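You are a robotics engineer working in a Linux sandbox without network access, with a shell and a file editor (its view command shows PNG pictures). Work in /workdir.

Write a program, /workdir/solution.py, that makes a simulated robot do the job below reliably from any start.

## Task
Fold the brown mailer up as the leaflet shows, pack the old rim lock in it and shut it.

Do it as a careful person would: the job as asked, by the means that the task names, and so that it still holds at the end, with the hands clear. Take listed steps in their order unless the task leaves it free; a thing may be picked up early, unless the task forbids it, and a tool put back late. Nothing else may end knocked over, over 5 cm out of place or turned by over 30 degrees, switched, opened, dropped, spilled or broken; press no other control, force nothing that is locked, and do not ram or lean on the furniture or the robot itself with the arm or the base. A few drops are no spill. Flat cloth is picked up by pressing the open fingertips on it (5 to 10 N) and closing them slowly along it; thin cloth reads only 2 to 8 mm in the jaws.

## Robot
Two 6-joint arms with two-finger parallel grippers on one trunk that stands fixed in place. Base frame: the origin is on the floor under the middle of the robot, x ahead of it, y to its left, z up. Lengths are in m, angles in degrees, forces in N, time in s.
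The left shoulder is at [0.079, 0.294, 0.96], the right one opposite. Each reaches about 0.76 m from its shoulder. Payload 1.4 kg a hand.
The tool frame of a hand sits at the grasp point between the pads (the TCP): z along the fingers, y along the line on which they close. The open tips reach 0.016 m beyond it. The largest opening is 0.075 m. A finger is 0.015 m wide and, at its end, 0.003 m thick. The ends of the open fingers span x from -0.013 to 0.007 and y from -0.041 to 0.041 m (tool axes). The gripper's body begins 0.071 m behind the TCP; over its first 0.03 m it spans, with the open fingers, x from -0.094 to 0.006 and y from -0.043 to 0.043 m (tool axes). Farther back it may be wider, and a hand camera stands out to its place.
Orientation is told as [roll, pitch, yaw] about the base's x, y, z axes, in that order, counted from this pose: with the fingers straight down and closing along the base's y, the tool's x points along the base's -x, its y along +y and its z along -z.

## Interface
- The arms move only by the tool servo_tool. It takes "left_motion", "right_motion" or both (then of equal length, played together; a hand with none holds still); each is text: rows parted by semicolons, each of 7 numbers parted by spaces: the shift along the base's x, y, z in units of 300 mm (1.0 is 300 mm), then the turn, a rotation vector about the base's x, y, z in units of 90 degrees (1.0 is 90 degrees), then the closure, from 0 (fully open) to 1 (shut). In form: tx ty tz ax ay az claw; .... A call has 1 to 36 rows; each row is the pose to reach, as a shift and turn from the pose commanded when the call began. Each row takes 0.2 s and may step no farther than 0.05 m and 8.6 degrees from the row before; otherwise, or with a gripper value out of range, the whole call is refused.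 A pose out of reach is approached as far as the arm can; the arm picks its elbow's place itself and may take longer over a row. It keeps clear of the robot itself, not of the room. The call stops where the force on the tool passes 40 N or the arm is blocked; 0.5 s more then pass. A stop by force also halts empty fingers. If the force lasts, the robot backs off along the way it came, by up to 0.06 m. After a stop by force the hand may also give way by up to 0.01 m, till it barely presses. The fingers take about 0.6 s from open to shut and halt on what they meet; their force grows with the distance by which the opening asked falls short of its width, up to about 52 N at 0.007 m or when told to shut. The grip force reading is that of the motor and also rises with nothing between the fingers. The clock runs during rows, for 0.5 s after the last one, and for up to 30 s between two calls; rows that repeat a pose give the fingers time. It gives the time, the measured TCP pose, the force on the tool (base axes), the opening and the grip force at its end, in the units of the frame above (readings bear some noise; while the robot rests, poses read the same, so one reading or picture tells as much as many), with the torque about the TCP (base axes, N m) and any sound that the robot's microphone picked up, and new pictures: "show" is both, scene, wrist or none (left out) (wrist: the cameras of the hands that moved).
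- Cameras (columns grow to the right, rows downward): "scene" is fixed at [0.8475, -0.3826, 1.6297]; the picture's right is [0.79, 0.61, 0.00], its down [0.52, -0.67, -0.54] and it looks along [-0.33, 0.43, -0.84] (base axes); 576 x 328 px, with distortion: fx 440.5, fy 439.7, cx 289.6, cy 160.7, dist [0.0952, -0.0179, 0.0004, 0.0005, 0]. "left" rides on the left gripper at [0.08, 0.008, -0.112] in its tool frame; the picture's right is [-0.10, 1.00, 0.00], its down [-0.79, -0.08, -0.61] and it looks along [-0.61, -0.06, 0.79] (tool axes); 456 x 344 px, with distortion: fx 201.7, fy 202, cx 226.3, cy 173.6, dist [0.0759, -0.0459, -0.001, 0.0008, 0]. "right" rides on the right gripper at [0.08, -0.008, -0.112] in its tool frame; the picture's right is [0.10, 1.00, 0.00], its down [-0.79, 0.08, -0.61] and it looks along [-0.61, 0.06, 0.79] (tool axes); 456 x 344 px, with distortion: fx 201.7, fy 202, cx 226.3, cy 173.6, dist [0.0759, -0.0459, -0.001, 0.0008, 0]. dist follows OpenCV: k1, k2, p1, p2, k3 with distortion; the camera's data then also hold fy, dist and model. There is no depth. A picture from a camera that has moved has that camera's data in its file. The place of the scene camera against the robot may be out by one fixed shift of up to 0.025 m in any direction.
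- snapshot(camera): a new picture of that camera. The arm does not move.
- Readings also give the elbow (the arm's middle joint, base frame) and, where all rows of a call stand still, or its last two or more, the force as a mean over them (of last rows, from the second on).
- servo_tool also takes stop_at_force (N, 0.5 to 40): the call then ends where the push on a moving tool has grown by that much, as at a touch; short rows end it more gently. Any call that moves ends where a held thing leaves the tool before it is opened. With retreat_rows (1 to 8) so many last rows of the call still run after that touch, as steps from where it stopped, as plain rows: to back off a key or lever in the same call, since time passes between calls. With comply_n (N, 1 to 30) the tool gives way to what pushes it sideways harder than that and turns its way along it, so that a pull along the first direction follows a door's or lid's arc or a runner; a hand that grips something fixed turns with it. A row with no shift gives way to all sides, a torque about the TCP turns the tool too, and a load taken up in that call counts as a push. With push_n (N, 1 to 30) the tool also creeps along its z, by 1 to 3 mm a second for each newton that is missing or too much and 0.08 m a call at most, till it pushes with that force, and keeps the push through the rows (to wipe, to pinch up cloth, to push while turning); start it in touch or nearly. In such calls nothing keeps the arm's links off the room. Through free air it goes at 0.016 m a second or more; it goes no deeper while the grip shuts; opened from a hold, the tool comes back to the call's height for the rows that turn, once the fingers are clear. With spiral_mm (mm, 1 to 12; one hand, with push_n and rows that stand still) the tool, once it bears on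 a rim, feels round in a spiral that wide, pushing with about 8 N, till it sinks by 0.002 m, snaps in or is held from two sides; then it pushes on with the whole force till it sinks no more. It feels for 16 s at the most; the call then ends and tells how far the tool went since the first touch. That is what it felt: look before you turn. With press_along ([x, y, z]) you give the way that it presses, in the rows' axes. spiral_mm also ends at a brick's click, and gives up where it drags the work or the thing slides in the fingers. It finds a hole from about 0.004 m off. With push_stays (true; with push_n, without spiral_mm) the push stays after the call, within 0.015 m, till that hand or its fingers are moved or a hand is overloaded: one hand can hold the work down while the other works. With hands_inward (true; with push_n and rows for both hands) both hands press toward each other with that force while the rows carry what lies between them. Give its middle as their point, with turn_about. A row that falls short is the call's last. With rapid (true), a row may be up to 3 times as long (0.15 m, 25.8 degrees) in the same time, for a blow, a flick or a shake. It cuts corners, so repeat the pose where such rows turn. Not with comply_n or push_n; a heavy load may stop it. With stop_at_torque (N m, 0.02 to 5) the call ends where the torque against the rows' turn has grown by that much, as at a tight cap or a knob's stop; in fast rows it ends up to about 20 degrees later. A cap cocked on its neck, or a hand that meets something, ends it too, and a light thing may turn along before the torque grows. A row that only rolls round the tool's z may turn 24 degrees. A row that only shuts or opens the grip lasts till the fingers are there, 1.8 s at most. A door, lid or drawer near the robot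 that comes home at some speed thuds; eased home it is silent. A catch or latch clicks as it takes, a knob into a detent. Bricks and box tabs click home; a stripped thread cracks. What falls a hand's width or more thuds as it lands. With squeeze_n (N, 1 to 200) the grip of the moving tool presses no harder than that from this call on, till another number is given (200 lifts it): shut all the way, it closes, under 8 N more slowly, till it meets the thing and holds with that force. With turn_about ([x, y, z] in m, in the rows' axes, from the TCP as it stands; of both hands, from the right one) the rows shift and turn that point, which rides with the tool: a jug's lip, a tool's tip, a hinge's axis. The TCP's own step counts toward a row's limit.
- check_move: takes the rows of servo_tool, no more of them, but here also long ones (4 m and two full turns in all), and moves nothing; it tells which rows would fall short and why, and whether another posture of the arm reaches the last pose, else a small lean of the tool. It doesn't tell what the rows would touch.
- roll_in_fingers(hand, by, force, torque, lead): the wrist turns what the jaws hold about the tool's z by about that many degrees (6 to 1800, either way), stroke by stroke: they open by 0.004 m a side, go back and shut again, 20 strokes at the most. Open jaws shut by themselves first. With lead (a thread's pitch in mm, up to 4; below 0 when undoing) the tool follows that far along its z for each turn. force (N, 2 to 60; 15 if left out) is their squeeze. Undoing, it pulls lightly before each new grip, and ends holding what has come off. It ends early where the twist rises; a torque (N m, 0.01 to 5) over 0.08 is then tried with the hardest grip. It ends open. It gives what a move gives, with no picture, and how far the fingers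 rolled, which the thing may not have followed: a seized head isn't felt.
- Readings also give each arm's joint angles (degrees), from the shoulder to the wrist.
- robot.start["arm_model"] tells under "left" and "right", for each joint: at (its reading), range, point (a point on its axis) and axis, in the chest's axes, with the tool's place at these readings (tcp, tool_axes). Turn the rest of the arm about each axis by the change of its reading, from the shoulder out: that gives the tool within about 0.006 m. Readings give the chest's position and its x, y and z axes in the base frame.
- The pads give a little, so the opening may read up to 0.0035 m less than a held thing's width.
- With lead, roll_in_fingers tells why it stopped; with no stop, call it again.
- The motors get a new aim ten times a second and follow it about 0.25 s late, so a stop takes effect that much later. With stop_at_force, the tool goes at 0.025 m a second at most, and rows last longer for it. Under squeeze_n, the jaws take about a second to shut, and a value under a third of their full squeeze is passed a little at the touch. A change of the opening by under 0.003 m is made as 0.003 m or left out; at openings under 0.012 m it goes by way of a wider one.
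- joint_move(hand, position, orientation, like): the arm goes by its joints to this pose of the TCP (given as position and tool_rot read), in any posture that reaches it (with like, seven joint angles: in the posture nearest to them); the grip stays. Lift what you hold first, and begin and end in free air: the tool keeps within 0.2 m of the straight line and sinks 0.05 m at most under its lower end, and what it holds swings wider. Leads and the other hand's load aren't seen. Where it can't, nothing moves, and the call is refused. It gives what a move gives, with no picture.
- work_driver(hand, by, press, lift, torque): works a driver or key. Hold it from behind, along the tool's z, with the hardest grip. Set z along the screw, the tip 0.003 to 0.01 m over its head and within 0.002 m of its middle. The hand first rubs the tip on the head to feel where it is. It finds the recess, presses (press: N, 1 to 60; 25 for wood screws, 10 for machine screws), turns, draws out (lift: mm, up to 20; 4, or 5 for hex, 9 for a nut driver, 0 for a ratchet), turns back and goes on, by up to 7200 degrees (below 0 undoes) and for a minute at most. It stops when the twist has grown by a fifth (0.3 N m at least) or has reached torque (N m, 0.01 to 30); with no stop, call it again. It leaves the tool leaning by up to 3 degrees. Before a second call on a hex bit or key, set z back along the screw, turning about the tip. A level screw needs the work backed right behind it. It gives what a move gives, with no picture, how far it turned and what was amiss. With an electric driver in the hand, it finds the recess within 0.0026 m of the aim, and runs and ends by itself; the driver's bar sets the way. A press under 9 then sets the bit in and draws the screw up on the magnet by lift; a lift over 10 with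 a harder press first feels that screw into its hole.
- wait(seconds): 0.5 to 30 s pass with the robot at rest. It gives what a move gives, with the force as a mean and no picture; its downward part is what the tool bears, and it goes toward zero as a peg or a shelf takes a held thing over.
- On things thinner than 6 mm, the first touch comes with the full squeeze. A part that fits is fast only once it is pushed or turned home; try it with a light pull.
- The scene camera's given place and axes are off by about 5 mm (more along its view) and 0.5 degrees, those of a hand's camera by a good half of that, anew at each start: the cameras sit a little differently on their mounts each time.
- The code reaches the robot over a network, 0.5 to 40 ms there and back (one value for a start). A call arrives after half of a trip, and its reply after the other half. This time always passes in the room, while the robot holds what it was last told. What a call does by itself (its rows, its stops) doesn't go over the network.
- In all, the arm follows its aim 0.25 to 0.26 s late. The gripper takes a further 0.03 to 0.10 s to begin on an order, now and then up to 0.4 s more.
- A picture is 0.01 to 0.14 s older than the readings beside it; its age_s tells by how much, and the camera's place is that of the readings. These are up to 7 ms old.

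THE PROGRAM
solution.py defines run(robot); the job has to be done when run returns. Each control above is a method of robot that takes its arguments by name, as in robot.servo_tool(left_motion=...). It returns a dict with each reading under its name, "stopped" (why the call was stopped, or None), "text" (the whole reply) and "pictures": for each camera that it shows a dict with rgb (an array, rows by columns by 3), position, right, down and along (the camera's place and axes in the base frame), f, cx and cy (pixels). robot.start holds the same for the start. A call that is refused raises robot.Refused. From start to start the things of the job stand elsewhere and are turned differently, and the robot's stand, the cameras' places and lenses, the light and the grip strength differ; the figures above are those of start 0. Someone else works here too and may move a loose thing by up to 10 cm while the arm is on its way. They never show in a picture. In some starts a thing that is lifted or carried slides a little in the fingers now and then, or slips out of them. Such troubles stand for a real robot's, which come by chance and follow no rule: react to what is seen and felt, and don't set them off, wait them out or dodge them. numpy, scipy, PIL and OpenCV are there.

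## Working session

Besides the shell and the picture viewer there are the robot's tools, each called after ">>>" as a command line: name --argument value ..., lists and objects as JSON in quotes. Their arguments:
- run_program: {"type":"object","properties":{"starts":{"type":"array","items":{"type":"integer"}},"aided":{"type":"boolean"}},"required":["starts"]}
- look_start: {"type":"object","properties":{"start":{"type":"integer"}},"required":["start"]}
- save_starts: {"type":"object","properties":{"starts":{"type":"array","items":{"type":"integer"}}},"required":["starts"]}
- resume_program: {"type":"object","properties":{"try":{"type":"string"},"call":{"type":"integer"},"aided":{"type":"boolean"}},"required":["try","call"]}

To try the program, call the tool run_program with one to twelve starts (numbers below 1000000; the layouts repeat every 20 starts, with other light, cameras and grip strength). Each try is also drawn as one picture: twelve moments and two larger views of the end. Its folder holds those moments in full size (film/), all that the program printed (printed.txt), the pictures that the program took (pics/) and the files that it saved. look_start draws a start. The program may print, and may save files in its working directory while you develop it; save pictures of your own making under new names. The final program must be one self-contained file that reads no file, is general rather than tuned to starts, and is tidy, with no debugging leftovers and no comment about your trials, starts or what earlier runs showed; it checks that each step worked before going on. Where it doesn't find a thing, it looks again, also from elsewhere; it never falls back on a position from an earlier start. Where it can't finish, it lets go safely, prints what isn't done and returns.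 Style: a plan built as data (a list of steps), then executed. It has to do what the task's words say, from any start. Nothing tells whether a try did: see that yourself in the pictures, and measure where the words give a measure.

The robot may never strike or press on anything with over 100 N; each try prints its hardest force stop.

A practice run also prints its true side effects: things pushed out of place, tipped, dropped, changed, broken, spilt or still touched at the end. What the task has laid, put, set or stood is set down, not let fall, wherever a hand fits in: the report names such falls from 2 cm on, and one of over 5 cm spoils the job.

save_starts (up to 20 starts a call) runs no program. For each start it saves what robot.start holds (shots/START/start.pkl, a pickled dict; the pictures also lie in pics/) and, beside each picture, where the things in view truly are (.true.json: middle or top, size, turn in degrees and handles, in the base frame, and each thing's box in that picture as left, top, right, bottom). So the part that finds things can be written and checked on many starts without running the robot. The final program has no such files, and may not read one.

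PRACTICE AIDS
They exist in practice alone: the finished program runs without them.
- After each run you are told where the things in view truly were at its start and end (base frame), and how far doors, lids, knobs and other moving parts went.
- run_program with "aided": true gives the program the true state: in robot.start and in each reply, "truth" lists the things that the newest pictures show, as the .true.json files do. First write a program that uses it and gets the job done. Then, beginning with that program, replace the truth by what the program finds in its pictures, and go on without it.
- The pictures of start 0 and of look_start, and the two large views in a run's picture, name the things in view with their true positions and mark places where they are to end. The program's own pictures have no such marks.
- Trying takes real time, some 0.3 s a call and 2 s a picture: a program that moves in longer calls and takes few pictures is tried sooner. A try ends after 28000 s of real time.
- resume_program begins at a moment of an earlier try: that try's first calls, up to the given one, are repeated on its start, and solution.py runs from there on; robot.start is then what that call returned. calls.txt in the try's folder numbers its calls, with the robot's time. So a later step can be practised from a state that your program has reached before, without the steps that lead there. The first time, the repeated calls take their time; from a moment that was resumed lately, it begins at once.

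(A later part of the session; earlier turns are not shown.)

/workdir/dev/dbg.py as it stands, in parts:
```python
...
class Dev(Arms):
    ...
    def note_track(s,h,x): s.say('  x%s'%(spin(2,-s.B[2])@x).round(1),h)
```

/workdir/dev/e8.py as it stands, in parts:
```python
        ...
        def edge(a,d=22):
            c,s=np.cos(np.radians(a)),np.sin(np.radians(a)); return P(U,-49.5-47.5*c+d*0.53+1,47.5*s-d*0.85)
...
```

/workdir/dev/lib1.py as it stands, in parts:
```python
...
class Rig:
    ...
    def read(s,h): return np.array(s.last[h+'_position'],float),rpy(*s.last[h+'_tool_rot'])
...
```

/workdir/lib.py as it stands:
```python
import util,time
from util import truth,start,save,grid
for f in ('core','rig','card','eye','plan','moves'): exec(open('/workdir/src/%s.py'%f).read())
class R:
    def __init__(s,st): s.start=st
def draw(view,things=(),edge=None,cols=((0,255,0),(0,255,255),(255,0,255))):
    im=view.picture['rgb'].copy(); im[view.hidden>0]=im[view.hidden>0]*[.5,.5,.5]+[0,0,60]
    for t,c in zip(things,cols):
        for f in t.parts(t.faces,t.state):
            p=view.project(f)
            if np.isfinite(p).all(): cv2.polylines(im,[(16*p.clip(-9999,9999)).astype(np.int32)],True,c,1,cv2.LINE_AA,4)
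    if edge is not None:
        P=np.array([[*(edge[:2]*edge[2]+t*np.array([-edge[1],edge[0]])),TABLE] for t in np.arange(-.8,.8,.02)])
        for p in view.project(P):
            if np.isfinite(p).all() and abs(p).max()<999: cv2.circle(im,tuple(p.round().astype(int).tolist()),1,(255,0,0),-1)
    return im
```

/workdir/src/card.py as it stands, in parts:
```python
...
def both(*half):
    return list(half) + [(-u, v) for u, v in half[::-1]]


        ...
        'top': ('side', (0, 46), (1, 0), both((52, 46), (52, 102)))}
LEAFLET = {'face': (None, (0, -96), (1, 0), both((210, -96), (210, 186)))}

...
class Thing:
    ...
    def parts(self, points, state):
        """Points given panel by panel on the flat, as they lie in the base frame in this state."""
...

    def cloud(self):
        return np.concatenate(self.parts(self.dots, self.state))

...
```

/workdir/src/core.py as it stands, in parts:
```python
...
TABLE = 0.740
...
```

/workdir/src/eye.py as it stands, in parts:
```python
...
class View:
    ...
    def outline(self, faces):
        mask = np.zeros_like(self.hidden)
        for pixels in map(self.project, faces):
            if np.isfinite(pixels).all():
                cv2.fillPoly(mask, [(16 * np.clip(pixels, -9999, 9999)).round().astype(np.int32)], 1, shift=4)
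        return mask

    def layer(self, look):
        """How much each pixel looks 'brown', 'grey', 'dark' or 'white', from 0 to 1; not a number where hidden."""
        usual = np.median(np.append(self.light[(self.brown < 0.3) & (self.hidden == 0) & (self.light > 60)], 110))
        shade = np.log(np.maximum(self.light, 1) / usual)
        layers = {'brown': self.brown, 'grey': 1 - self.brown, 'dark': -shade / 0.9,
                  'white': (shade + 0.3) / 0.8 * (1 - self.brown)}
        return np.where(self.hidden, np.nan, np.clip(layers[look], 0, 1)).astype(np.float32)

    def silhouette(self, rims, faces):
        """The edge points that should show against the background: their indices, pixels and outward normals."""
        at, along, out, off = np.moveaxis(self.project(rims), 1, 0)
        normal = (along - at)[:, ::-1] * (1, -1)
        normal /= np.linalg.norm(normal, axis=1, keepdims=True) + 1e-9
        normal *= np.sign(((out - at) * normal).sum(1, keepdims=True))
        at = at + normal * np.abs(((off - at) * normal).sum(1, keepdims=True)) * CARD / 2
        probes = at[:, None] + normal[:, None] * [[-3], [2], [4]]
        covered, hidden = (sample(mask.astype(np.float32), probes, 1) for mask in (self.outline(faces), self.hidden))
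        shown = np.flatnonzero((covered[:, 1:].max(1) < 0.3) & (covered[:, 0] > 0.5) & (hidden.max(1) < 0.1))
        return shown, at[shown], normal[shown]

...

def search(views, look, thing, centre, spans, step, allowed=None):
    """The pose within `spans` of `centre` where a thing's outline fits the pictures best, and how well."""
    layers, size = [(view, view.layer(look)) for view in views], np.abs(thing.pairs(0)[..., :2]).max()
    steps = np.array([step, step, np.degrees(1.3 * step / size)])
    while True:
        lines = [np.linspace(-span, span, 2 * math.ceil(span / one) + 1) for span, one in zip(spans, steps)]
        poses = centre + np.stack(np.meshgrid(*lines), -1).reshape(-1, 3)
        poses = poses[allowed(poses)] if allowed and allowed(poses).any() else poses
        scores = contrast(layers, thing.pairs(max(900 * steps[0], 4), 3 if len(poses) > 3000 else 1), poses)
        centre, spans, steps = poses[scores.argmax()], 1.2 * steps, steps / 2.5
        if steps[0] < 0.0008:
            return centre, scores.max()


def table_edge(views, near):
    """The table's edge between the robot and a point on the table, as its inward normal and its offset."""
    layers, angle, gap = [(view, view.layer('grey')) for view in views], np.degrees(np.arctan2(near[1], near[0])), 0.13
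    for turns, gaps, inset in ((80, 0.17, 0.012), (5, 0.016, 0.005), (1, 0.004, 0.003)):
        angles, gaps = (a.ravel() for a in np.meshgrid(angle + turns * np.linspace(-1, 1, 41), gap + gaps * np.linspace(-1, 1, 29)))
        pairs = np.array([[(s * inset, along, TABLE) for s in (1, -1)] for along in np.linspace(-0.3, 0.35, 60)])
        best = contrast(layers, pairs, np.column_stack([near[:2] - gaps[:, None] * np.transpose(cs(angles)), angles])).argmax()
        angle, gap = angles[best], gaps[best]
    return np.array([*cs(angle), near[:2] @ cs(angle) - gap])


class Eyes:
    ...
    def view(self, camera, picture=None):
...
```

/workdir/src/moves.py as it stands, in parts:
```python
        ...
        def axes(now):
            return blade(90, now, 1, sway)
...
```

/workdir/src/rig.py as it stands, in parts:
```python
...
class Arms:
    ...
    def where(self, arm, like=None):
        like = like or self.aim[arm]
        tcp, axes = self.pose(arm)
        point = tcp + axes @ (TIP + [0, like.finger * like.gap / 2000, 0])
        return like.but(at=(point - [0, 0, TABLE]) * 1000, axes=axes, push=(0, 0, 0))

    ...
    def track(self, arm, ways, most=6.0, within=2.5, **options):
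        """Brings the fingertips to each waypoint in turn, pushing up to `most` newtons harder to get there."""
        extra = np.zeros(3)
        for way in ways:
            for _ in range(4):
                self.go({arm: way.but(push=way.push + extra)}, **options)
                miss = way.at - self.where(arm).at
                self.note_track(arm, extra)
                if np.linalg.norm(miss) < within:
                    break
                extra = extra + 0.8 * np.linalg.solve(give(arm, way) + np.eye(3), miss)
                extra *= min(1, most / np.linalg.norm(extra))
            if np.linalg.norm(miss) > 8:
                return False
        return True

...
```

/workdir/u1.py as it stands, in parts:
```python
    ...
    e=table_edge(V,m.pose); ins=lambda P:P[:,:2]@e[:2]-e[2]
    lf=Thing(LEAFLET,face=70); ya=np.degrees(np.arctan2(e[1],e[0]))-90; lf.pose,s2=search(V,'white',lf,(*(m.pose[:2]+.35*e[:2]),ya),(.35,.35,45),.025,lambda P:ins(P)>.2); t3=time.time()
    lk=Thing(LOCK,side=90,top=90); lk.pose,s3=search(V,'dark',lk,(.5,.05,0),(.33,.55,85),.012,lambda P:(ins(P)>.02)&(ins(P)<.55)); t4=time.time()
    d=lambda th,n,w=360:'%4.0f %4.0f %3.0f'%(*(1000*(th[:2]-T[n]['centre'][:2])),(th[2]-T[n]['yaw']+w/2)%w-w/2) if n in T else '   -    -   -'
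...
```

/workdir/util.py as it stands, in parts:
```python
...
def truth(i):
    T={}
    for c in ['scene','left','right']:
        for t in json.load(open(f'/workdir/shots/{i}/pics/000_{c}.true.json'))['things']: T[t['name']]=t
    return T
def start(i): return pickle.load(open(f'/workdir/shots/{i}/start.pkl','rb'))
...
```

View /workdir/v/a.png

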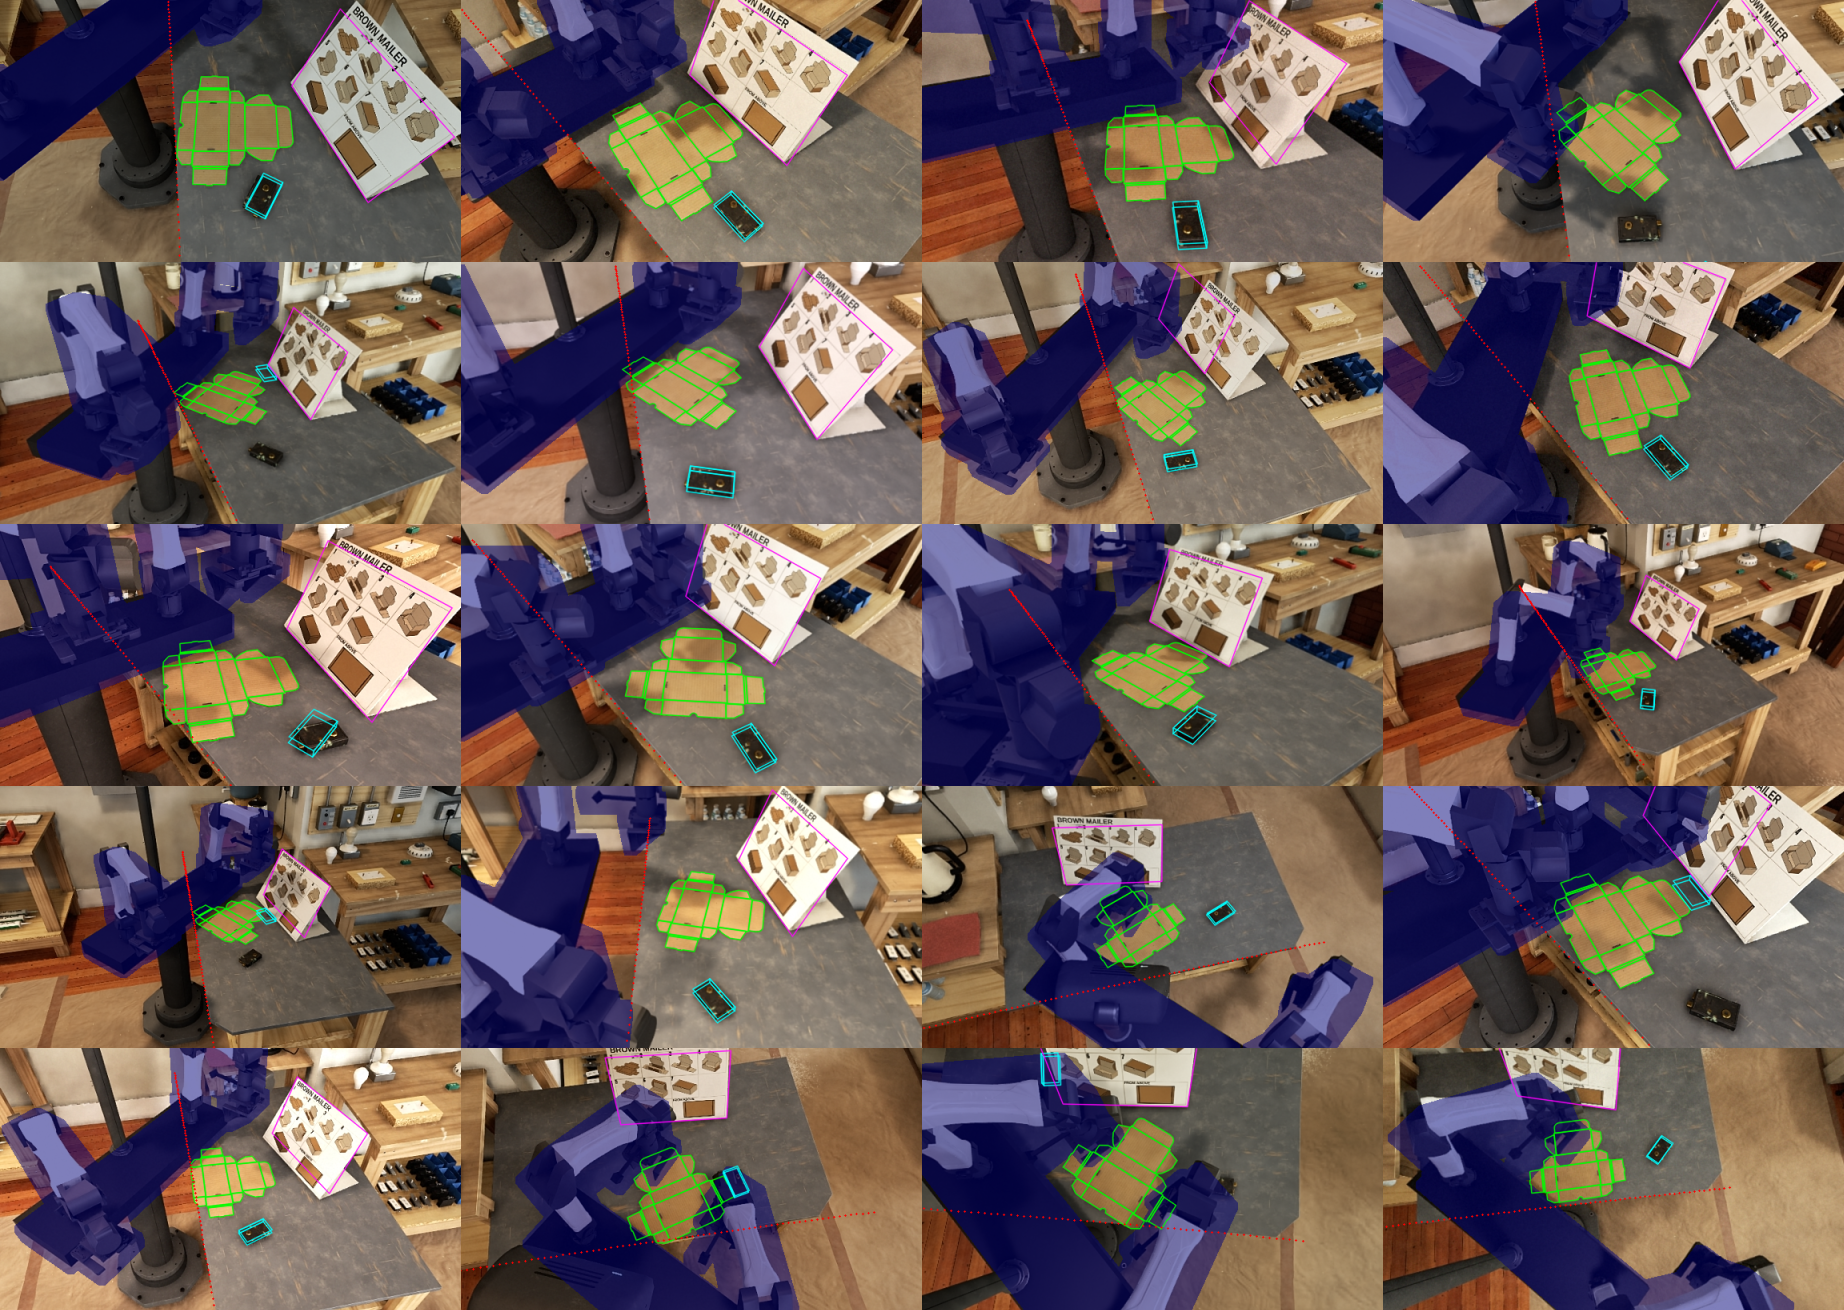

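```bash
cd /workdir && cat runs/060_start3/out.txt; cat runs/058_start3/out.txt | head -20; cat runs/055_start3/out.txt | cut -c1-250; python - <<'E'
from util import *
for i in range(20):
    T=truth(i); l=T.get('mailer leaflet'); print(i, l and (np.round(l['centre'],3).tolist(), l['yaw'], l['size']), [k for k in T if 'mailer' not in k and 'lock' not in k][:4])
E
```

```text
plan left 24 1 [ 34  50  83 110 106  96 137 124  86  55  31 111 118 115 125 130]
s0 box(0 0 -1) 0/0 |l(1 46 166) e(1 -1 -6) F(-1 -1 3) w50 llw=92 l=-8 rlw=90 tf=62
s1 box(0 0 -1) 0/0 |l(2 8 155) e(2 0 3) F(0 -1 0) w42 llw=92 l=9 rlw=90 tf=68
s2 box(0 0 -1) 0/0 |l(2 -18 132) e(2 -3 0) F(0 0 -3) w32 llw=92 l=25 rlw=90 tf=85
s3 box(0 0 -1) 0/0 |l(0 -15 122) e(0 -3 0) F(0 2 -5) w32 llw=92 l=26 rlw=90 tf=103
  x[0. 0. 0.] box(0 0 -1) 0/0 |l(0 -18 116) e(0 -9 2) F(0 2 -4) w32 llw=92 l=30 rlw=90 tf=108
  x[ 0.1  0.8 -0.4] box(0 0 -1) 0/0 |l(-1 -17 116) e(-1 -7 1) F(1 2 -5) w32 llw=92 l=30 rlw=90 tf=109
  x[ 0.2  1.5 -0.8] box(0 0 -1) 0/0 |l(-1 -15 113) e(-1 -6 -1) F(0 3 -5) w32 llw=92 l=30 rlw=90 tf=116
  x[ 0.1  2.  -0.7] box(0 0 -1) 0/0 |l(-1 -14 112) e(-1 -5 -2) F(0 3 -4) w32 llw=92 l=30 rlw=90 tf=118
  x[ 0.1  2.5 -0.4] box(0 0 -1) 0/0 |l(0 -7 108) e(0 11 3) F(0 2 -4) w32 llw=92 l=23 rlw=90 tf=131
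  x[ 0.4  1.5 -0.6] box(0 0 -1) 0/0 |l(1 -8 108) e(1 9 2) F(0 1 -3) w32 llw=92 l=23 rlw=90 tf=131
  x[ 0.4  0.7 -0.7] box(0 0 -1) 0/0 |l(2 -10 107) e(2 8 2) F(0 0 -2) w32 llw=92 l=23 rlw=90 tf=131
  x[ 0.3 -0.1 -0.7] box(0 0 -1) 0/0 |l(2 -11 107) e(2 7 1) F(-1 -1 -2) w32 llw=92 l=24 rlw=90 tf=131
  x[ 0.1 -0.7 -0.6] box(0 0 -1) 0/0 |l(2 -18 99) e(2 7 4) F(0 0 -5) w32 llw=92 l=31 rlw=90 tf=130
  x[ 0.  -1.3 -0.9] box(0 0 -1) 0/0 |l(2 -20 98) e(2 5 3) F(-1 -1 -3) w33 llw=92 l=32 rlw=90 tf=130
  x[-0.1 -1.8 -1. ] box(0 0 -1) 0/0 |l(2 -20 98) e(2 5 2) F(-1 -2 -2) w33 llw=92 l=32 rlw=90 tf=130
  x[-0.3 -2.1 -1.1] box(0 0 -1) 0/0 |l(2 -21 97) e(2 4 2) F(-1 -2 -2) w33 llw=92 l=34 rlw=90 tf=129
  x[-0.5 -2.4 -1.1] box(0 0 -1) 0/0 |l(3 -31 84) e(3 1 2) F(-1 -1 -4) w33 llw=92 l=46 rlw=90 tf=128
  x[-0.7 -2.4 -1.4] box(0 -1 -1) 0/0 |l(2 -31 84) e(2 1 2) F(-2 -2 -3) w33 llw=92 l=46 rlw=90 tf=128
  x[-0.8 -2.4 -1.5] box(0 -1 -1) 0/0 |l(2 -31 83) e(2 1 1) F(-2 -2 -3) w33 llw=92 l=47 rlw=90 tf=127
  x[-0.8 -2.4 -1.5] box(0 -1 -1) 0/0 |l(1 -38 68) e(1 -2 0) F(-1 -1 -4) w33 llw=92 l=60 rlw=90 tf=126
  x[-0.8 -2.4 -1.5] box(0 -1 -1) 0/0 |l(-1 -40 50) e(-1 -2 -3) F(-2 -1 -2) w33 llw=92 l=73 rlw=90 tf=124
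  x[-0.9 -2.3 -1.2] box(0 -1 -1) 0/0 |l(-1 -40 50) e(-1 -2 -3) F(-2 -1 -2) w33 llw=92 l=73 rlw=90 tf=124
  x[-0.9 -2.2 -1. ] box(0 -1 -1) 0/0 |l(0 -41 49) e(0 -2 -3) F(-2 -1 -2) w33 llw=92 l=73 rlw=90 tf=124
  x[-1.  -2.1 -0.6] box(0 -1 -1) 0/0 |l(0 -41 50) e(0 -2 -3) F(-2 -1 -2) w33 llw=92 l=74 rlw=90 tf=124
MARK in call 279
t0 box(-2 -1 -1) 0/0 |l(-3 -17 68) e(-3 -3 -4) F(0 -1 -1) w46 llw=92 l=77 rlw=90 tf=100
t1 box(-2 -1 -1) 0/0 |l(-4 -16 59) e(-4 2 -1) F(1 -1 -4) w55 llw=92 l=84 rlw=90 tf=95
t2 box(-2 -1 -1) 0/0 |l(-3 -17 50) e(-3 1 -1) F(0 0 -6) w55 llw=92 l=91 rlw=90 tf=88
t3 box(-2 -1 -1) 0/0 |l(-2 -18 77) e(-2 0 1) F(0 0 -1) w55 llw=92 l=91 rlw=90 tf=88
t4 box(-2 -1 -1) 0/0 |l(-2 -19 129) e(-2 -1 -2) F(0 0 1) w55 llw=92 l=91 rlw=90 tf=88
end box(-2 -1 -1) 0/0 llw=92 l=91 rlw=90 tf=88
MARK end call 291
plan left 15 1 [ 16  64  64  25 147  92  55  46  48  54  30]
k0 box(0 0 -1) 0/0 |l(2 47 152) e(2 -3 -3) F(-1 0 1) w75 llw=92 l=-9 rlw=90
k1 box(1 0 -1) 0/0 |l(2 49 153) e(2 -1 -2) F(-1 0 2) w2 llw=92 l=-1 rlw=90
k2 box(1 0 -1) 0/0 |l(1 62 151) e(1 -5 -2) F(-1 0 -1) w2 llw=92 l=-8 rlw=90 tf=4
k3 box(1 0 -1) 0/0 |l(1 78 147) e(1 -8 2) F(1 2 -7) w2 llw=92 l=-18 rlw=90 tf=36
k4 box(0 0 5) -1/6 |l(2 100 135) e(2 -1 4) F(0 2 -6) w2 llw=92 l=-26 rlw=90 tf=79
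k5 box(0 0 10) -1/12 |l(2 110 125) e(2 1 6) F(0 0 -5) w2 llw=92 l=-26 rlw=90 tf=110
k6 box(0 -2 -1) -1/0 |l(2 81 142) e(2 0 1) F(-1 -1 -2) w2 llw=92 l=-24 rlw=90 tf=90
k7 box(0 -2 -1) -1/0 |l(2 55 152) e(2 1 2) F(0 0 0) w2 llw=92 l=-9 rlw=90 tf=68
k8 box(0 -2 -1) -1/0 |l(1 57 148) e(1 -1 -1) F(0 0 -1) w30 llw=92 l=-9 rlw=90 tf=61
k9 box(0 -2 -1) -1/0 |l(-21 20 175) e(0 0 1) F(0 0 0) w30 llw=92 l=-9 rlw=90 tf=61
MARK kink call 252
plan left 24 1 [ 27  43  80 108 107 102 100 116  66  47 111 118 115 125 138 131 126 131
 124]
s0 box(0 0 -1) 0/0 |l(-1 47 167) e(-1 0 -2) F(-1 0 2) w60 llw=92 l=-9 rlw=90 tf=61
s1 box(0 0 -1) 0/0 |l(1 11 156) e(1 4 4) F(0 -1 -1) w60 llw=92 l=8 rlw=90 tf=68
s2 box(0 0 -1) 0/0 |l(1 -13 135) e(1 3 4) F(0 0 -2) w56 llw=92 l=23 rlw=90 tf=84
s3 box(0 0 -1) 0/0 |l(0 -12 125) e(0 2 5) F(0 1 -4) w48 llw=92 l=24 rlw=90 tf=102
s4 box(0 0 -1) 0/0 |l(0 -2 114) e(0 4 -1) F(0 2 -3) w42 llw=92 l=15 rlw=90 tf=126
s5 box(0 -3 -1) 1/0 |l(3 4 113) e(3 10 -2) F(-1 -1 0) w26 llw=92 l=13 rlw=90 tf=142
plan lock (np.float64(50.0), np.float64(25.0), 'right', 25, 1, -1, np.int64(3683)) [ 3.76e-01 -4.90e-02 -1.04e+02]
plan carry left 7 [ 3.76e-01 -4.90e-02 -1.04e+02]
carried box(-5 3 -1) 1/0 |l(-26 -50 16) e(-1 0 1) F(0 0 0) w2 l=-20
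MARK ol call 183
down box(0 0 -1) 0/0 |r(75 228 4) e(-2 -3 0) F(1 -1 2) w75 l=-20 tf=-1
shut box(0 0 -1) 0/0 |r(76 229 4) e(-1 -2 0) F(1 -1 2) w56 l=-20 tf=-1
up box(0 0 -1) 0/0 |r(78 224 64) e(1 -8 -15) F(0 0 2) w56 l=-20 tf=-1
{'name': 'old rim lock', 'centre': [0.581, -0.17, 0.809], 'size': [0.105, 0.056, 0.02], 'yaw': 36.0, 'tilt': 3, 'foot_top_z': [0.796, 0.822]}
over box(0 0 -1) 0/0 |r(10 -5 72) e(10 -5 -10) F(0 0 4) w56 l=-21 tf=-1
placed box(-1 1 -1) 0/0 |r(3 0 8) e(3 0 1) F(-1 0 -1) w56 l=-21
{'name': 'old rim lock', 'centre': [0.38, -0.046, 0.753], 'size': [0.105, 0.056, 0.02], 'yaw': 77.0, 'tilt': 1, 'foot_top_z': [0.743, 0.764]}
in box(-1 1 -1) -1/0 l=-23 tf=-1
{'name': 'old rim lock', 'centre': [0.38, -0.046, 0.753], 'size': [0.105, 0.056, 0.02], 'yaw': 77.0, 'tilt': 0, 'foot_top_z': [0.743, 0.763]}
MARK lock call 196
0 None []
1 None []
2 ([0.258, 0.642, 0.873], -6.0, [0.42, 0.193, 0.265]) []
3 None []
4 None []
5 None []
6 None []
7 ([0.474, 0.394, 0.873], -31.0, [0.42, 0.193, 0.265]) []
8 None []
9 None []
10 None []
11 None []
12 ([0.506, 0.391, 0.873], -33.0, [0.42, 0.193, 0.265]) []
13 None []
14 None []
15 None []
16 None []
17 None []
18 None []
19 None []
```

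```bash
cd /workdir && python - <<'E'
import re
s=open('src/card.py').read()
s=s.replace("both((210, -96), (210, 186))","both((210, -96), (210, 201))")
open('src/card.py','w').write(s)
s=open('src/eye.py').read()
old=s[s.index("    def layer(self, look):"):s.index("    def silhouette(self")]
new='''    def layer(self, look, screens=()):
        """How much each pixel looks 'brown', 'grey', 'dark' or 'white', from 0 to 1; not a number where hidden."""
        usual = np.median(np.append(self.light[(self.brown < 0.3) & (self.hidden == 0) & (self.light > 60)], 110))
        shade = np.log(np.maximum(self.light, 1) / usual)
        layers = {'brown': self.brown, 'grey': 1 - self.brown, 'white': (shade + 0.3) / 0.8 * (1 - self.brown),
                  'dark': np.maximum((-shade - 0.4) / 0.5, np.maximum(self.brown, shade > 0.5) / 2)}
        hidden = self.hidden | self.outline([face for thing in screens for face in thing.parts(thing.faces, thing.state)])
        return np.where(hidden, np.nan, np.clip(layers[look], 0, 1)).astype(np.float32)

'''
s=s.replace(old,new)
s=s.replace("def search(views, look, thing, centre, spans, step, allowed=None):","def search(views, look, thing, centre, spans, step, allowed=None, screens=()):")
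s=s.replace("[(view, view.layer(look)) for view in views], np.abs","[(view, view.layer(look, screens)) for view in views], np.abs")
open('src/eye.py','w').write(s)
s=open('u1.py').read()
s=s.replace("face=70","face=63").replace("lambda P:(ins(P)>.02)&(ins(P)<.55))","lambda P:(ins(P)>.02)&(ins(P)<.55),(m,lf))").replace("lambda P:ins(P)>.2)","lambda P:ins(P)>.3,(m,))")
open('u1.py','w').write(s)
E
python u1.py | cut -c1-220 | sed 's/\[.*\]//' | cut -d'|' -f3-
```

```text
 edge -45.1 0.228 | leaf    -    -   - 0.35 0.523 15 | lock   18    4  -2 0.20 t 3 0.1 0 0
 edge -0.4 0.173 | leaf    -    -   - 0.36 0.489 -4 | lock    3   -2  -2 0.27 t 3 0.1 0 0
 edge -0.4 0.123 | leaf    9    0  -1 0.26 0.521 -6 | lock   -0   -0   1 0.25 t 3 0.1 0 0
 edge -45.7 0.126 | leaf    -    -   - 0.40 0.554 2 | lock    4   -7  -1 0.19 t 3 0.1 0 0
 edge -45.6 0.121 | leaf    -    -   - 0.33 0.538 -6 | lock    6   -7   3 0.21 t 3 0.1 0 0
 edge -45.5 0.128 | leaf    -    -   - 0.38 0.541 0 | lock   10    2  -1 0.22 t 3 0.1 0 0
 edge -45.7 0.236 | leaf    -    -   - 0.29 0.484 10 | lock   15    4   1 0.24 t 3 0.1 0 0
 edge -45.3 0.126 | leaf    5    3   0 0.48 0.494 14 | lock   -1    4  -1 0.29 t 3 0.1 0 0
 edge -0.3 0.169 | leaf    -    -   - 0.34 0.504 -18 | lock   -7    0  -1 0.20 t 3 0.1 0 0
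 edge -0.4 0.121 | leaf    -    -   - 0.32 0.531 -1 | lock   15   -5   2 0.23 t 3 0.1 0 0
 edge -46.8 0.123 | leaf    -    -   - 0.31 0.505 7 | lock   -9   -1  -0 0.26 t 3 0.1 0 0
 edge -45.1 0.168 | leaf    -    -   - 0.27 0.551 4 | lock  -10    5   6 0.16 t 3 0.1 0 0
 edge -45.7 0.118 | leaf   -7   -6   0 0.26 0.508 13 | lock   -4   -6   2 0.14 t 3 0.1 0 0
 edge -89.2 0.319 | leaf    -    -   - 0.30 0.505 16 | lock   -4    9   0 0.23 t 3 0.1 0 0
 edge -45.3 0.224 | leaf    -    -   - 0.30 0.552 -14 | lock    3   -2  -1 0.27 t 3 0.1 0 0
 edge 0.4 0.112 | leaf    -    -   - 0.34 0.515 -19 | lock    2   -0  -0 0.21 t 3 0.1 0 0
 edge -45.7 0.215 | leaf    -    -   - 0.28 0.501 16 | lock  -14   -5  -1 0.18 t 3 0.1 0 0
 edge -46.9 0.225 | leaf    -    -   - 0.49 0.562 -4 | lock   -8   34  79 0.16 t 3 0.1 0 0
 edge -45.3 0.127 | leaf    -    -   - 0.49 0.493 3 | lock   -6    9  -1 0.19 t 3 0.1 0 0
 edge -45.5 0.117 | leaf    -    -   - 0.47 0.526 -14 | lock  -11    1   2 0.29 t 3 0.1 0 0
```

```bash
cd /workdir && cat runs/054_start3/out.txt | cut -c1-170; cat runs/038_start3/out.txt | cut -c1-170 | grep -v "^f0 \|^f1 [b]"; cat runs/051_start3/out.txt | cut -c1-170 | tail -8; python - <<'E'
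from util import *
print({(tuple(np.round(truth(i)['brown mailer']['size'],3)),truth(i)['brown mailer']['centre'][2],tuple(np.round(start(i)['chest position'],3))) for i in range(20)})
print({tuple(truth(i)['old rim lock']['size']) for i in range(20) if 'old rim lock' in truth(i)})
E
```

```text
plan None [-999. -999. -999. -999. -999.] [ 0.426 -0.02  18.   ]
plan carry right 6 [ 4.26e-01 -4.50e-02  7.80e+01]
carried box(0 0 -1) -1/0 |r(25 -48 16) e(0 1 1) F(0 0 0) w2 bw=89 fw=90 lbe=-42 l=-21 rbe=-41 rfe=1
plan left [24. 25.  0.  0.  0.] [ 4.26e-01 -4.50e-02  7.80e+01]
e0 held box(-2 -5 -1) -1/0 |l(61 29 14) e(-3 3 -2) F(0 1 0) w0 |r(-28 -51 14) e(-3 -2 -1) F(0 1 -4) w2 bw=88 fw=90 lbe=-41 l=-21 rbe=157 rfe=1
e0 free box(-1 0 -1) -1/0 bw=82 lbe=-41 l=-21 tf=-1
MARK e0 call 77
plan None [-999. -999. -999. -999. -999.] [ 4.26e-01 -4.60e-02  7.70e+01]
plan carry right 20 [  0.426  -0.096 -88.   ]
carried box(1 6 3) 0/4 |r(43 -46 16) e(-2 4 1) F(0 0 0) w2 bw=83 fw=85 lbe=-33 l=-21 rbe=92 rfe=1
plan left [24. 25.  0.  3.  2.] [  0.433  -0.097 -88.   ]
e1 held box(0 3 -1) 0/0 |l(-61 28 19) e(3 2 3) F(-1 0 2) w0 |r(25 -48 13) e(0 2 -2) F(0 0 -6) w2 bw=84 fw=90 lbe=148 l=-21 rbe=92 rfe=1
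e1 free box(0 3 -1) 0/0 bw=84 fw=64 l=-21 rbe=92 rfe=1 tf=-1
MARK e1 call 100
plan right [24. 24.  1.  1.  0.] [  0.436  -0.097 -88.   ]
e2 held box(-1 3 -1) 0/0 |r(61 -30 16) e(-3 -4 0) F(0 -1 0) w0 |l(-24 -49 15) e(1 1 0) F(0 0 -6) w2 bw=84 fw=90 lbe=87 l=-21 rbe=92 rfe=158
e2 free box(-1 4 -1) 0/0 bw=84 fw=64 l=-21 rbe=92 rfe=93 tf=-1
MARK e2 call 115
plan left [23. 25.  0.  5.  7.] [  0.44   -0.096 -88.   ]
e3 held box(0 6 -1) 0/0 |l(-68 -25 14) e(-4 0 -2) F(2 -1 -1) w0 |r(42 -45 14) e(-2 4 -1) F(0 0 -7) w2 bw=84 fw=89 lbe=87 lfe=153 rbe=92 rfe=93
e3 free box(0 6 -1) 0/0 fw=65 l=-21 rbe=92 rfe=93 tf=-1
MARK e3 call 130
plan left [16. 18.  0.  1.  8.] [  0.446  -0.096 -88.   ]
in box(6 5 20) 0/13 |l(-161 -16 6) e(2 -1 -1) F(-2 -1 2) w0 |r(51 -46 25) e(2 4 1) F(-1 0 -1) w2 bw=84 fw=89 row=11 rwt=2
low box(8 4 -1) 0/0 |l(-162 -15 5) e(1 0 -2) F(-2 -1 2) w0 bw=84 fw=90 liw=7 low=14 lwt=8 row=1 rwt=1
over box(8 4 -1) 0/0 |l(-65 -1 19) e(-5 -1 -1) F(-2 0 -2) w52 bw=85 fw=90 liw=65 low=89 lwt=95 row=1 rwt=1
MARK s1over call 139
shut box(4 4 0) 0/0 |l(-83 -1 27) e(2 -1 -1) F(-1 -1 2) w8 bw=85 fw=89 liw=111 low=90 lwt=69 row=1 rwt=1
light box(4 4 -1) 0/0 |l(-84 -2 25) e(1 -2 -3) F(-1 0 -6) w9 bw=85 fw=89 liw=111 low=90 lwt=69 row=1 rwt=1
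  HEARD heard: click
slid box(4 4 -1) 0/0 |l(-84 -4 4) e(1 -4 -6) F(-1 0 -8) w9 bw=88 fw=89 liw=98 low=90 lwt=82 row=1 rwt=1
wide box(4 4 -1) 0/0 |l(-86 -1 25) e(-1 -1 -3) F(0 0 -1) w30 bw=89 fw=90 liw=98 low=90 lwt=81 row=1 rwt=1
top box(4 4 -1) 0/0 |l(-79 0 52) e(1 0 1) F(0 0 -10) w0 bw=89 fw=90 liw=87 low=90 lwt=92 row=1 rwt=1
s1 free box(4 4 -1) 0/0 bw=89 fw=90 row=1 rwt=1
MARK s1 call 152
plan right [16. 18.  1.  1.  6.] [  0.45  -0.1  -88.  ]
in box(-3 0 20) 0/13 |r(163 -15 7) e(0 0 0) F(0 0 0) w0 |l(-49 -49 26) e(-1 0 2) F(0 0 -1) w2 bw=89 fw=90 liw=87 low=89 lwt=92 row=1 rwt=1
low box(-4 2 0) 0/0 |r(164 -15 6) e(1 0 -1) F(0 0 1) w0 bw=89 fw=90 liw=87 low=89 lwt=92 riw=7 row=16 rwt=8
over box(-4 2 -1) 0/0 |r(66 -1 18) e(6 -1 -2) F(2 0 -3) w52 bw=89 fw=90 liw=87 low=89 lwt=92 riw=56 row=89 rwt=98
MARK s2over call 161
shut box(-1 1 0) 0/1 |r(85 -2 21) e(0 -2 -7) F(0 0 2) w8 bw=88 fw=91 liw=87 low=89 lwt=92 riw=111 row=90 rwt=69
light box(-1 1 0) -1/1 |r(86 -4 20) e(1 -4 -8) F(0 0 -5) w9 bw=88 fw=91 liw=87 low=89 lwt=92 riw=111 row=90 rwt=69
  HEARD heard: click
slid box(-1 1 -1) -1/0 |r(86 -6 2) e(1 -6 -8) F(0 -1 -6) w9 bw=89 fw=90 liw=87 low=89 lwt=92 riw=98 row=90 rwt=83
wide box(-1 1 -1) -1/0 |r(86 1 29) e(1 1 1) F(0 0 -1) w30 bw=89 fw=90 liw=87 low=89 lwt=92 riw=97 row=90 rwt=82
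top box(-1 1 -1) -1/0 |r(83 -4 50) e(1 -1 -1) F(0 0 -9) w0 bw=89 fw=90 liw=87 low=89 lwt=92 riw=89 row=89 rwt=90
s2 free box(-1 1 -1) -1/0 bw=89 fw=90 riw=88 row=89 rwt=91
MARK s2 call 174
plan right [23. 25.  1.  5.  3.] [  0.347  -0.077 -43.   ]
pre held box(-1 17 33) 0/42 |r(40 -51 81) e(0 -1 1) F(-1 2 0) w0 |l(27 66 3) e(-3 2 0) F(0 -1 -9) w0 bw=42 fw=5 rfe=9 row=1
pre free box(-1 3 -1) 0/0 fw=1 rfe=1 row=1
MARK pre call 22
plan right [23. 25.  1.  5.  3.] [  0.348  -0.074 -43.   ]
f1 held box(0 1 -1) 1/0 |r(42 -38 31) e(2 1 -4) F(0 3 -1) w0 |l(27 15 1) e(-3 -1 -2) F(0 -2 -19) w0 bw=15 fw=119 rfe=1
f1 free box(1 4 13) 1/15 fw=64 rfe=1
MARK f1 call 34
plan left [-25. -21.   0.   7.   2.] [  0.351  -0.072 -42.   ]
plan carry right 8 [ 0.426 -0.047  3.   ]
carried box(-17 31 0) -11/1 |r(37 -57 15) e(2 -1 -1) F(0 1 -1) w0 bw=15 fw=64 rfe=1
plan left [-26. -23.   0.   7.   0.] [ 0.407 -0.008 -6.   ]
REACH no station
MARK s2over call 169
jam box(-2 4 -1) 0/0 |r(91 1 24) e(6 1 0) F(-1 0 -1) w10 bw=84 fw=90 low=1 lwt=42 rwt=41
down box(0 4 -1) 0/0 |r(86 -3 21) e(1 -3 -3) F(0 0 -18) w2 bw=84 fw=90 low=1 lwt=42 rwt=41
shut box(0 4 -1) 0/0 |r(86 -3 21) e(1 -3 -3) F(0 0 -18) w2 bw=84 fw=90 low=1 lwt=42 rwt=41
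open box(0 4 -1) 0/0 |r(85 1 24) e(0 1 0) F(0 0 0) w30 bw=84 fw=90 low=1 lwt=42 rwt=41
top box(0 4 -1) 0/0 |r(97 -31 27) e(11 -27 -24) F(0 -1 -2) w0 bw=84 fw=90 low=1 lwt=42 rwt=41
s2 free box(0 5 -1) 0/0 fw=64 lwt=42 rwt=41
MARK s2 call 183
{((np.float64(0.176), np.float64(0.099), np.float64(0.003)), 0.741, (np.float64(-0.0), np.float64(0.0), np.float64(0.96)))}
{(0.105, 0.056, 0.02)}
```

```bash
cd /workdir && python - <<'E'
s=open('src/eye.py').read()
s=s.replace('''    def silhouette(self, rims, faces):''','''    def evidence(self, edge, leaflet, target):
        """For each pixel, the area in square mm that speaks for card being there (above 0) or against it."""
        (place, axes), lens = self.stand, self.picture
        y, x = np.indices(self.hidden.shape)
        rays = np.dstack([(x - lens['cx']) / lens['f'], (y - lens['cy']) / lens['fy'], np.ones(x.shape)]) @ axes.T
        spots = place[:2] + rays[..., :2] * (TABLE - place[2]) / np.minimum(rays[..., 2:], -0.05)
        plain = (np.abs(spots @ edge[:2] - edge[2] - 0.3) < 0.29) & (self.outline(leaflet.shown()) == 0)
        weights = np.where(self.brown > 0.5, plain, -1.0 * (self.layer('dark') < 0.7)) * (self.hidden == 0)
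        return (weights * (1000 * math.dist(place, target) / lens['f']) ** 2).astype(np.float32)

    def silhouette(self, rims, faces):''')
s=s.replace("for face in thing.parts(thing.faces, thing.state)])\n        return np.where(hidden","for face in thing.shown()])\n        return np.where(hidden")
s=s.replace('''def table_edge(''','''def cover(views, look, thing):
    """The share of a thing's silhouette that has its look, in the pictures that show enough of it."""
    values = [view.layer(look)[view.outline(thing.shown()) > 0] for view in views]
    shares = [np.nanmean(some > 0.6, where=np.isfinite(some)) for some in values if np.isfinite(some).sum() > max(60, len(some) / 3)]
    return np.mean(shares) if shares else np.nan


def agreement(maps, thing):
    """The area of card in the thing's silhouettes, less the area there that is plainly not card."""
    faces = thing.shown()
    return sum(float(cv2.sumElems(weights * view.outline(faces))[0]) for view, weights in maps)


def scan(maps, thing, name, angles):
    """Sets a crease to the angle that agrees best with the pictures, favouring the angle that it has."""
    usual, scores = thing[name], []
    for angle in (usual, *angles):
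        thing[name] = angle
        scores.append(agreement(maps, thing) - 5 * abs(angle - usual))
    thing[name] = (usual, *angles)[np.argmax(scores)]


def table_edge(''')
open('src/eye.py','w').write(s)
s=open('src/card.py').read()
s=s.replace('''    def cloud(self):''','''    def shown(self):
        return self.parts(self.faces, self.state)

    def cloud(self):''')
open('src/card.py','w').write(s)
s=open('src/rig.py').read()
s=s.replace("                self.note_track(arm, extra)\n","")
s=s.replace("        for way in ways:\n            for _ in range(4):","        for way in ways:\n            extra = extra / 2\n            for _ in range(4):")
open('src/rig.py','w').write(s)
E
grep -n "out of reach" -r runs/0[1-5]*/out.txt | head -5; python - <<'E'
import pickle
L=pickle.load(open('/workdir/runs/055_start3/log.pkl','rb'))
print([(t,c) for t,c,r,l in L]); print(L[0][3].keys()); print(L[0][3]['text'][:1500])
E
```

```text
runs/027_start3/out.txt:6:CLIPPED ["left hand out of reach, approached as far as the arm canrow 14 (row 14: the arm would meet the robot's body; short by 0.005 m and 1.0 degrees)"]
runs/030_start3/out.txt:1:CLIPPED ["left hand out of reach, approached as far as the arm canrow 5 (row 5: the arm would meet the robot's body; short by 0.003 m and 0.0 degrees)"]
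[('over lock', 'right'), ('up', 'right'), ('over', 'right'), ('over', 'scene'), ('out', 'right'), ('in', 'scene')]
dict_keys(['stopped', 'text', 'time', 'left_position', 'left_tool_rot', 'left_wrist_force', 'left_ft_torque', 'left_width', 'left_grip_force', 'left_joint angles', 'left_elbow', 'right_position', 'right_tool_rot', 'right_wrist_force', 'right_ft_torque', 'right_width', 'right_grip_force', 'right_joint angles', 'right_elbow', "right joints allow a turn about the tool's z of", 'chest position', 'chest axes', 'truth', 'pictures'])
time: 445.9
left_position: [0.2829, 0.3964, 1.0162]
left_tool_rot: [-0.8, -0.6, 2.4]
left_wrist_force: [2.4, 0.8, 0.8]
left_ft_torque: [0.01, -0.05, -0.02]
left_width: 0.0685
left_grip_force: 0.2
left_joint angles: [-20.8, 2.8, 0.0, 93.3, 83.5, 89.0, -18.3]
left_elbow: [0.0909, 0.3119, 1.224]
right_position: [0.5844, -0.1739, 0.8668]
right_tool_rot: [2.4, -25.8, 32.5]
right_wrist_force: [5.0, 0.5, 0.7]
right_ft_torque: [-0.08, 0.14, -0.09]
right_width: 0.0746
right_grip_force: 0.1
right_joint angles: [11.6, 52.6, 0.0, 55.0, 48.9, 78.8, -19.1]
right_elbow: [0.285, -0.2539, 1.1201]
right joints allow a turn about the tool's z of: [140.0, -100.0]
chest position: [-0.0001, 0.0002, 0.9601]
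chest axes: [[1.0, 0.0001, 0.0], [-0.0001, 1.0, 0.0], [0.0, 0.0, 1.0]]
```

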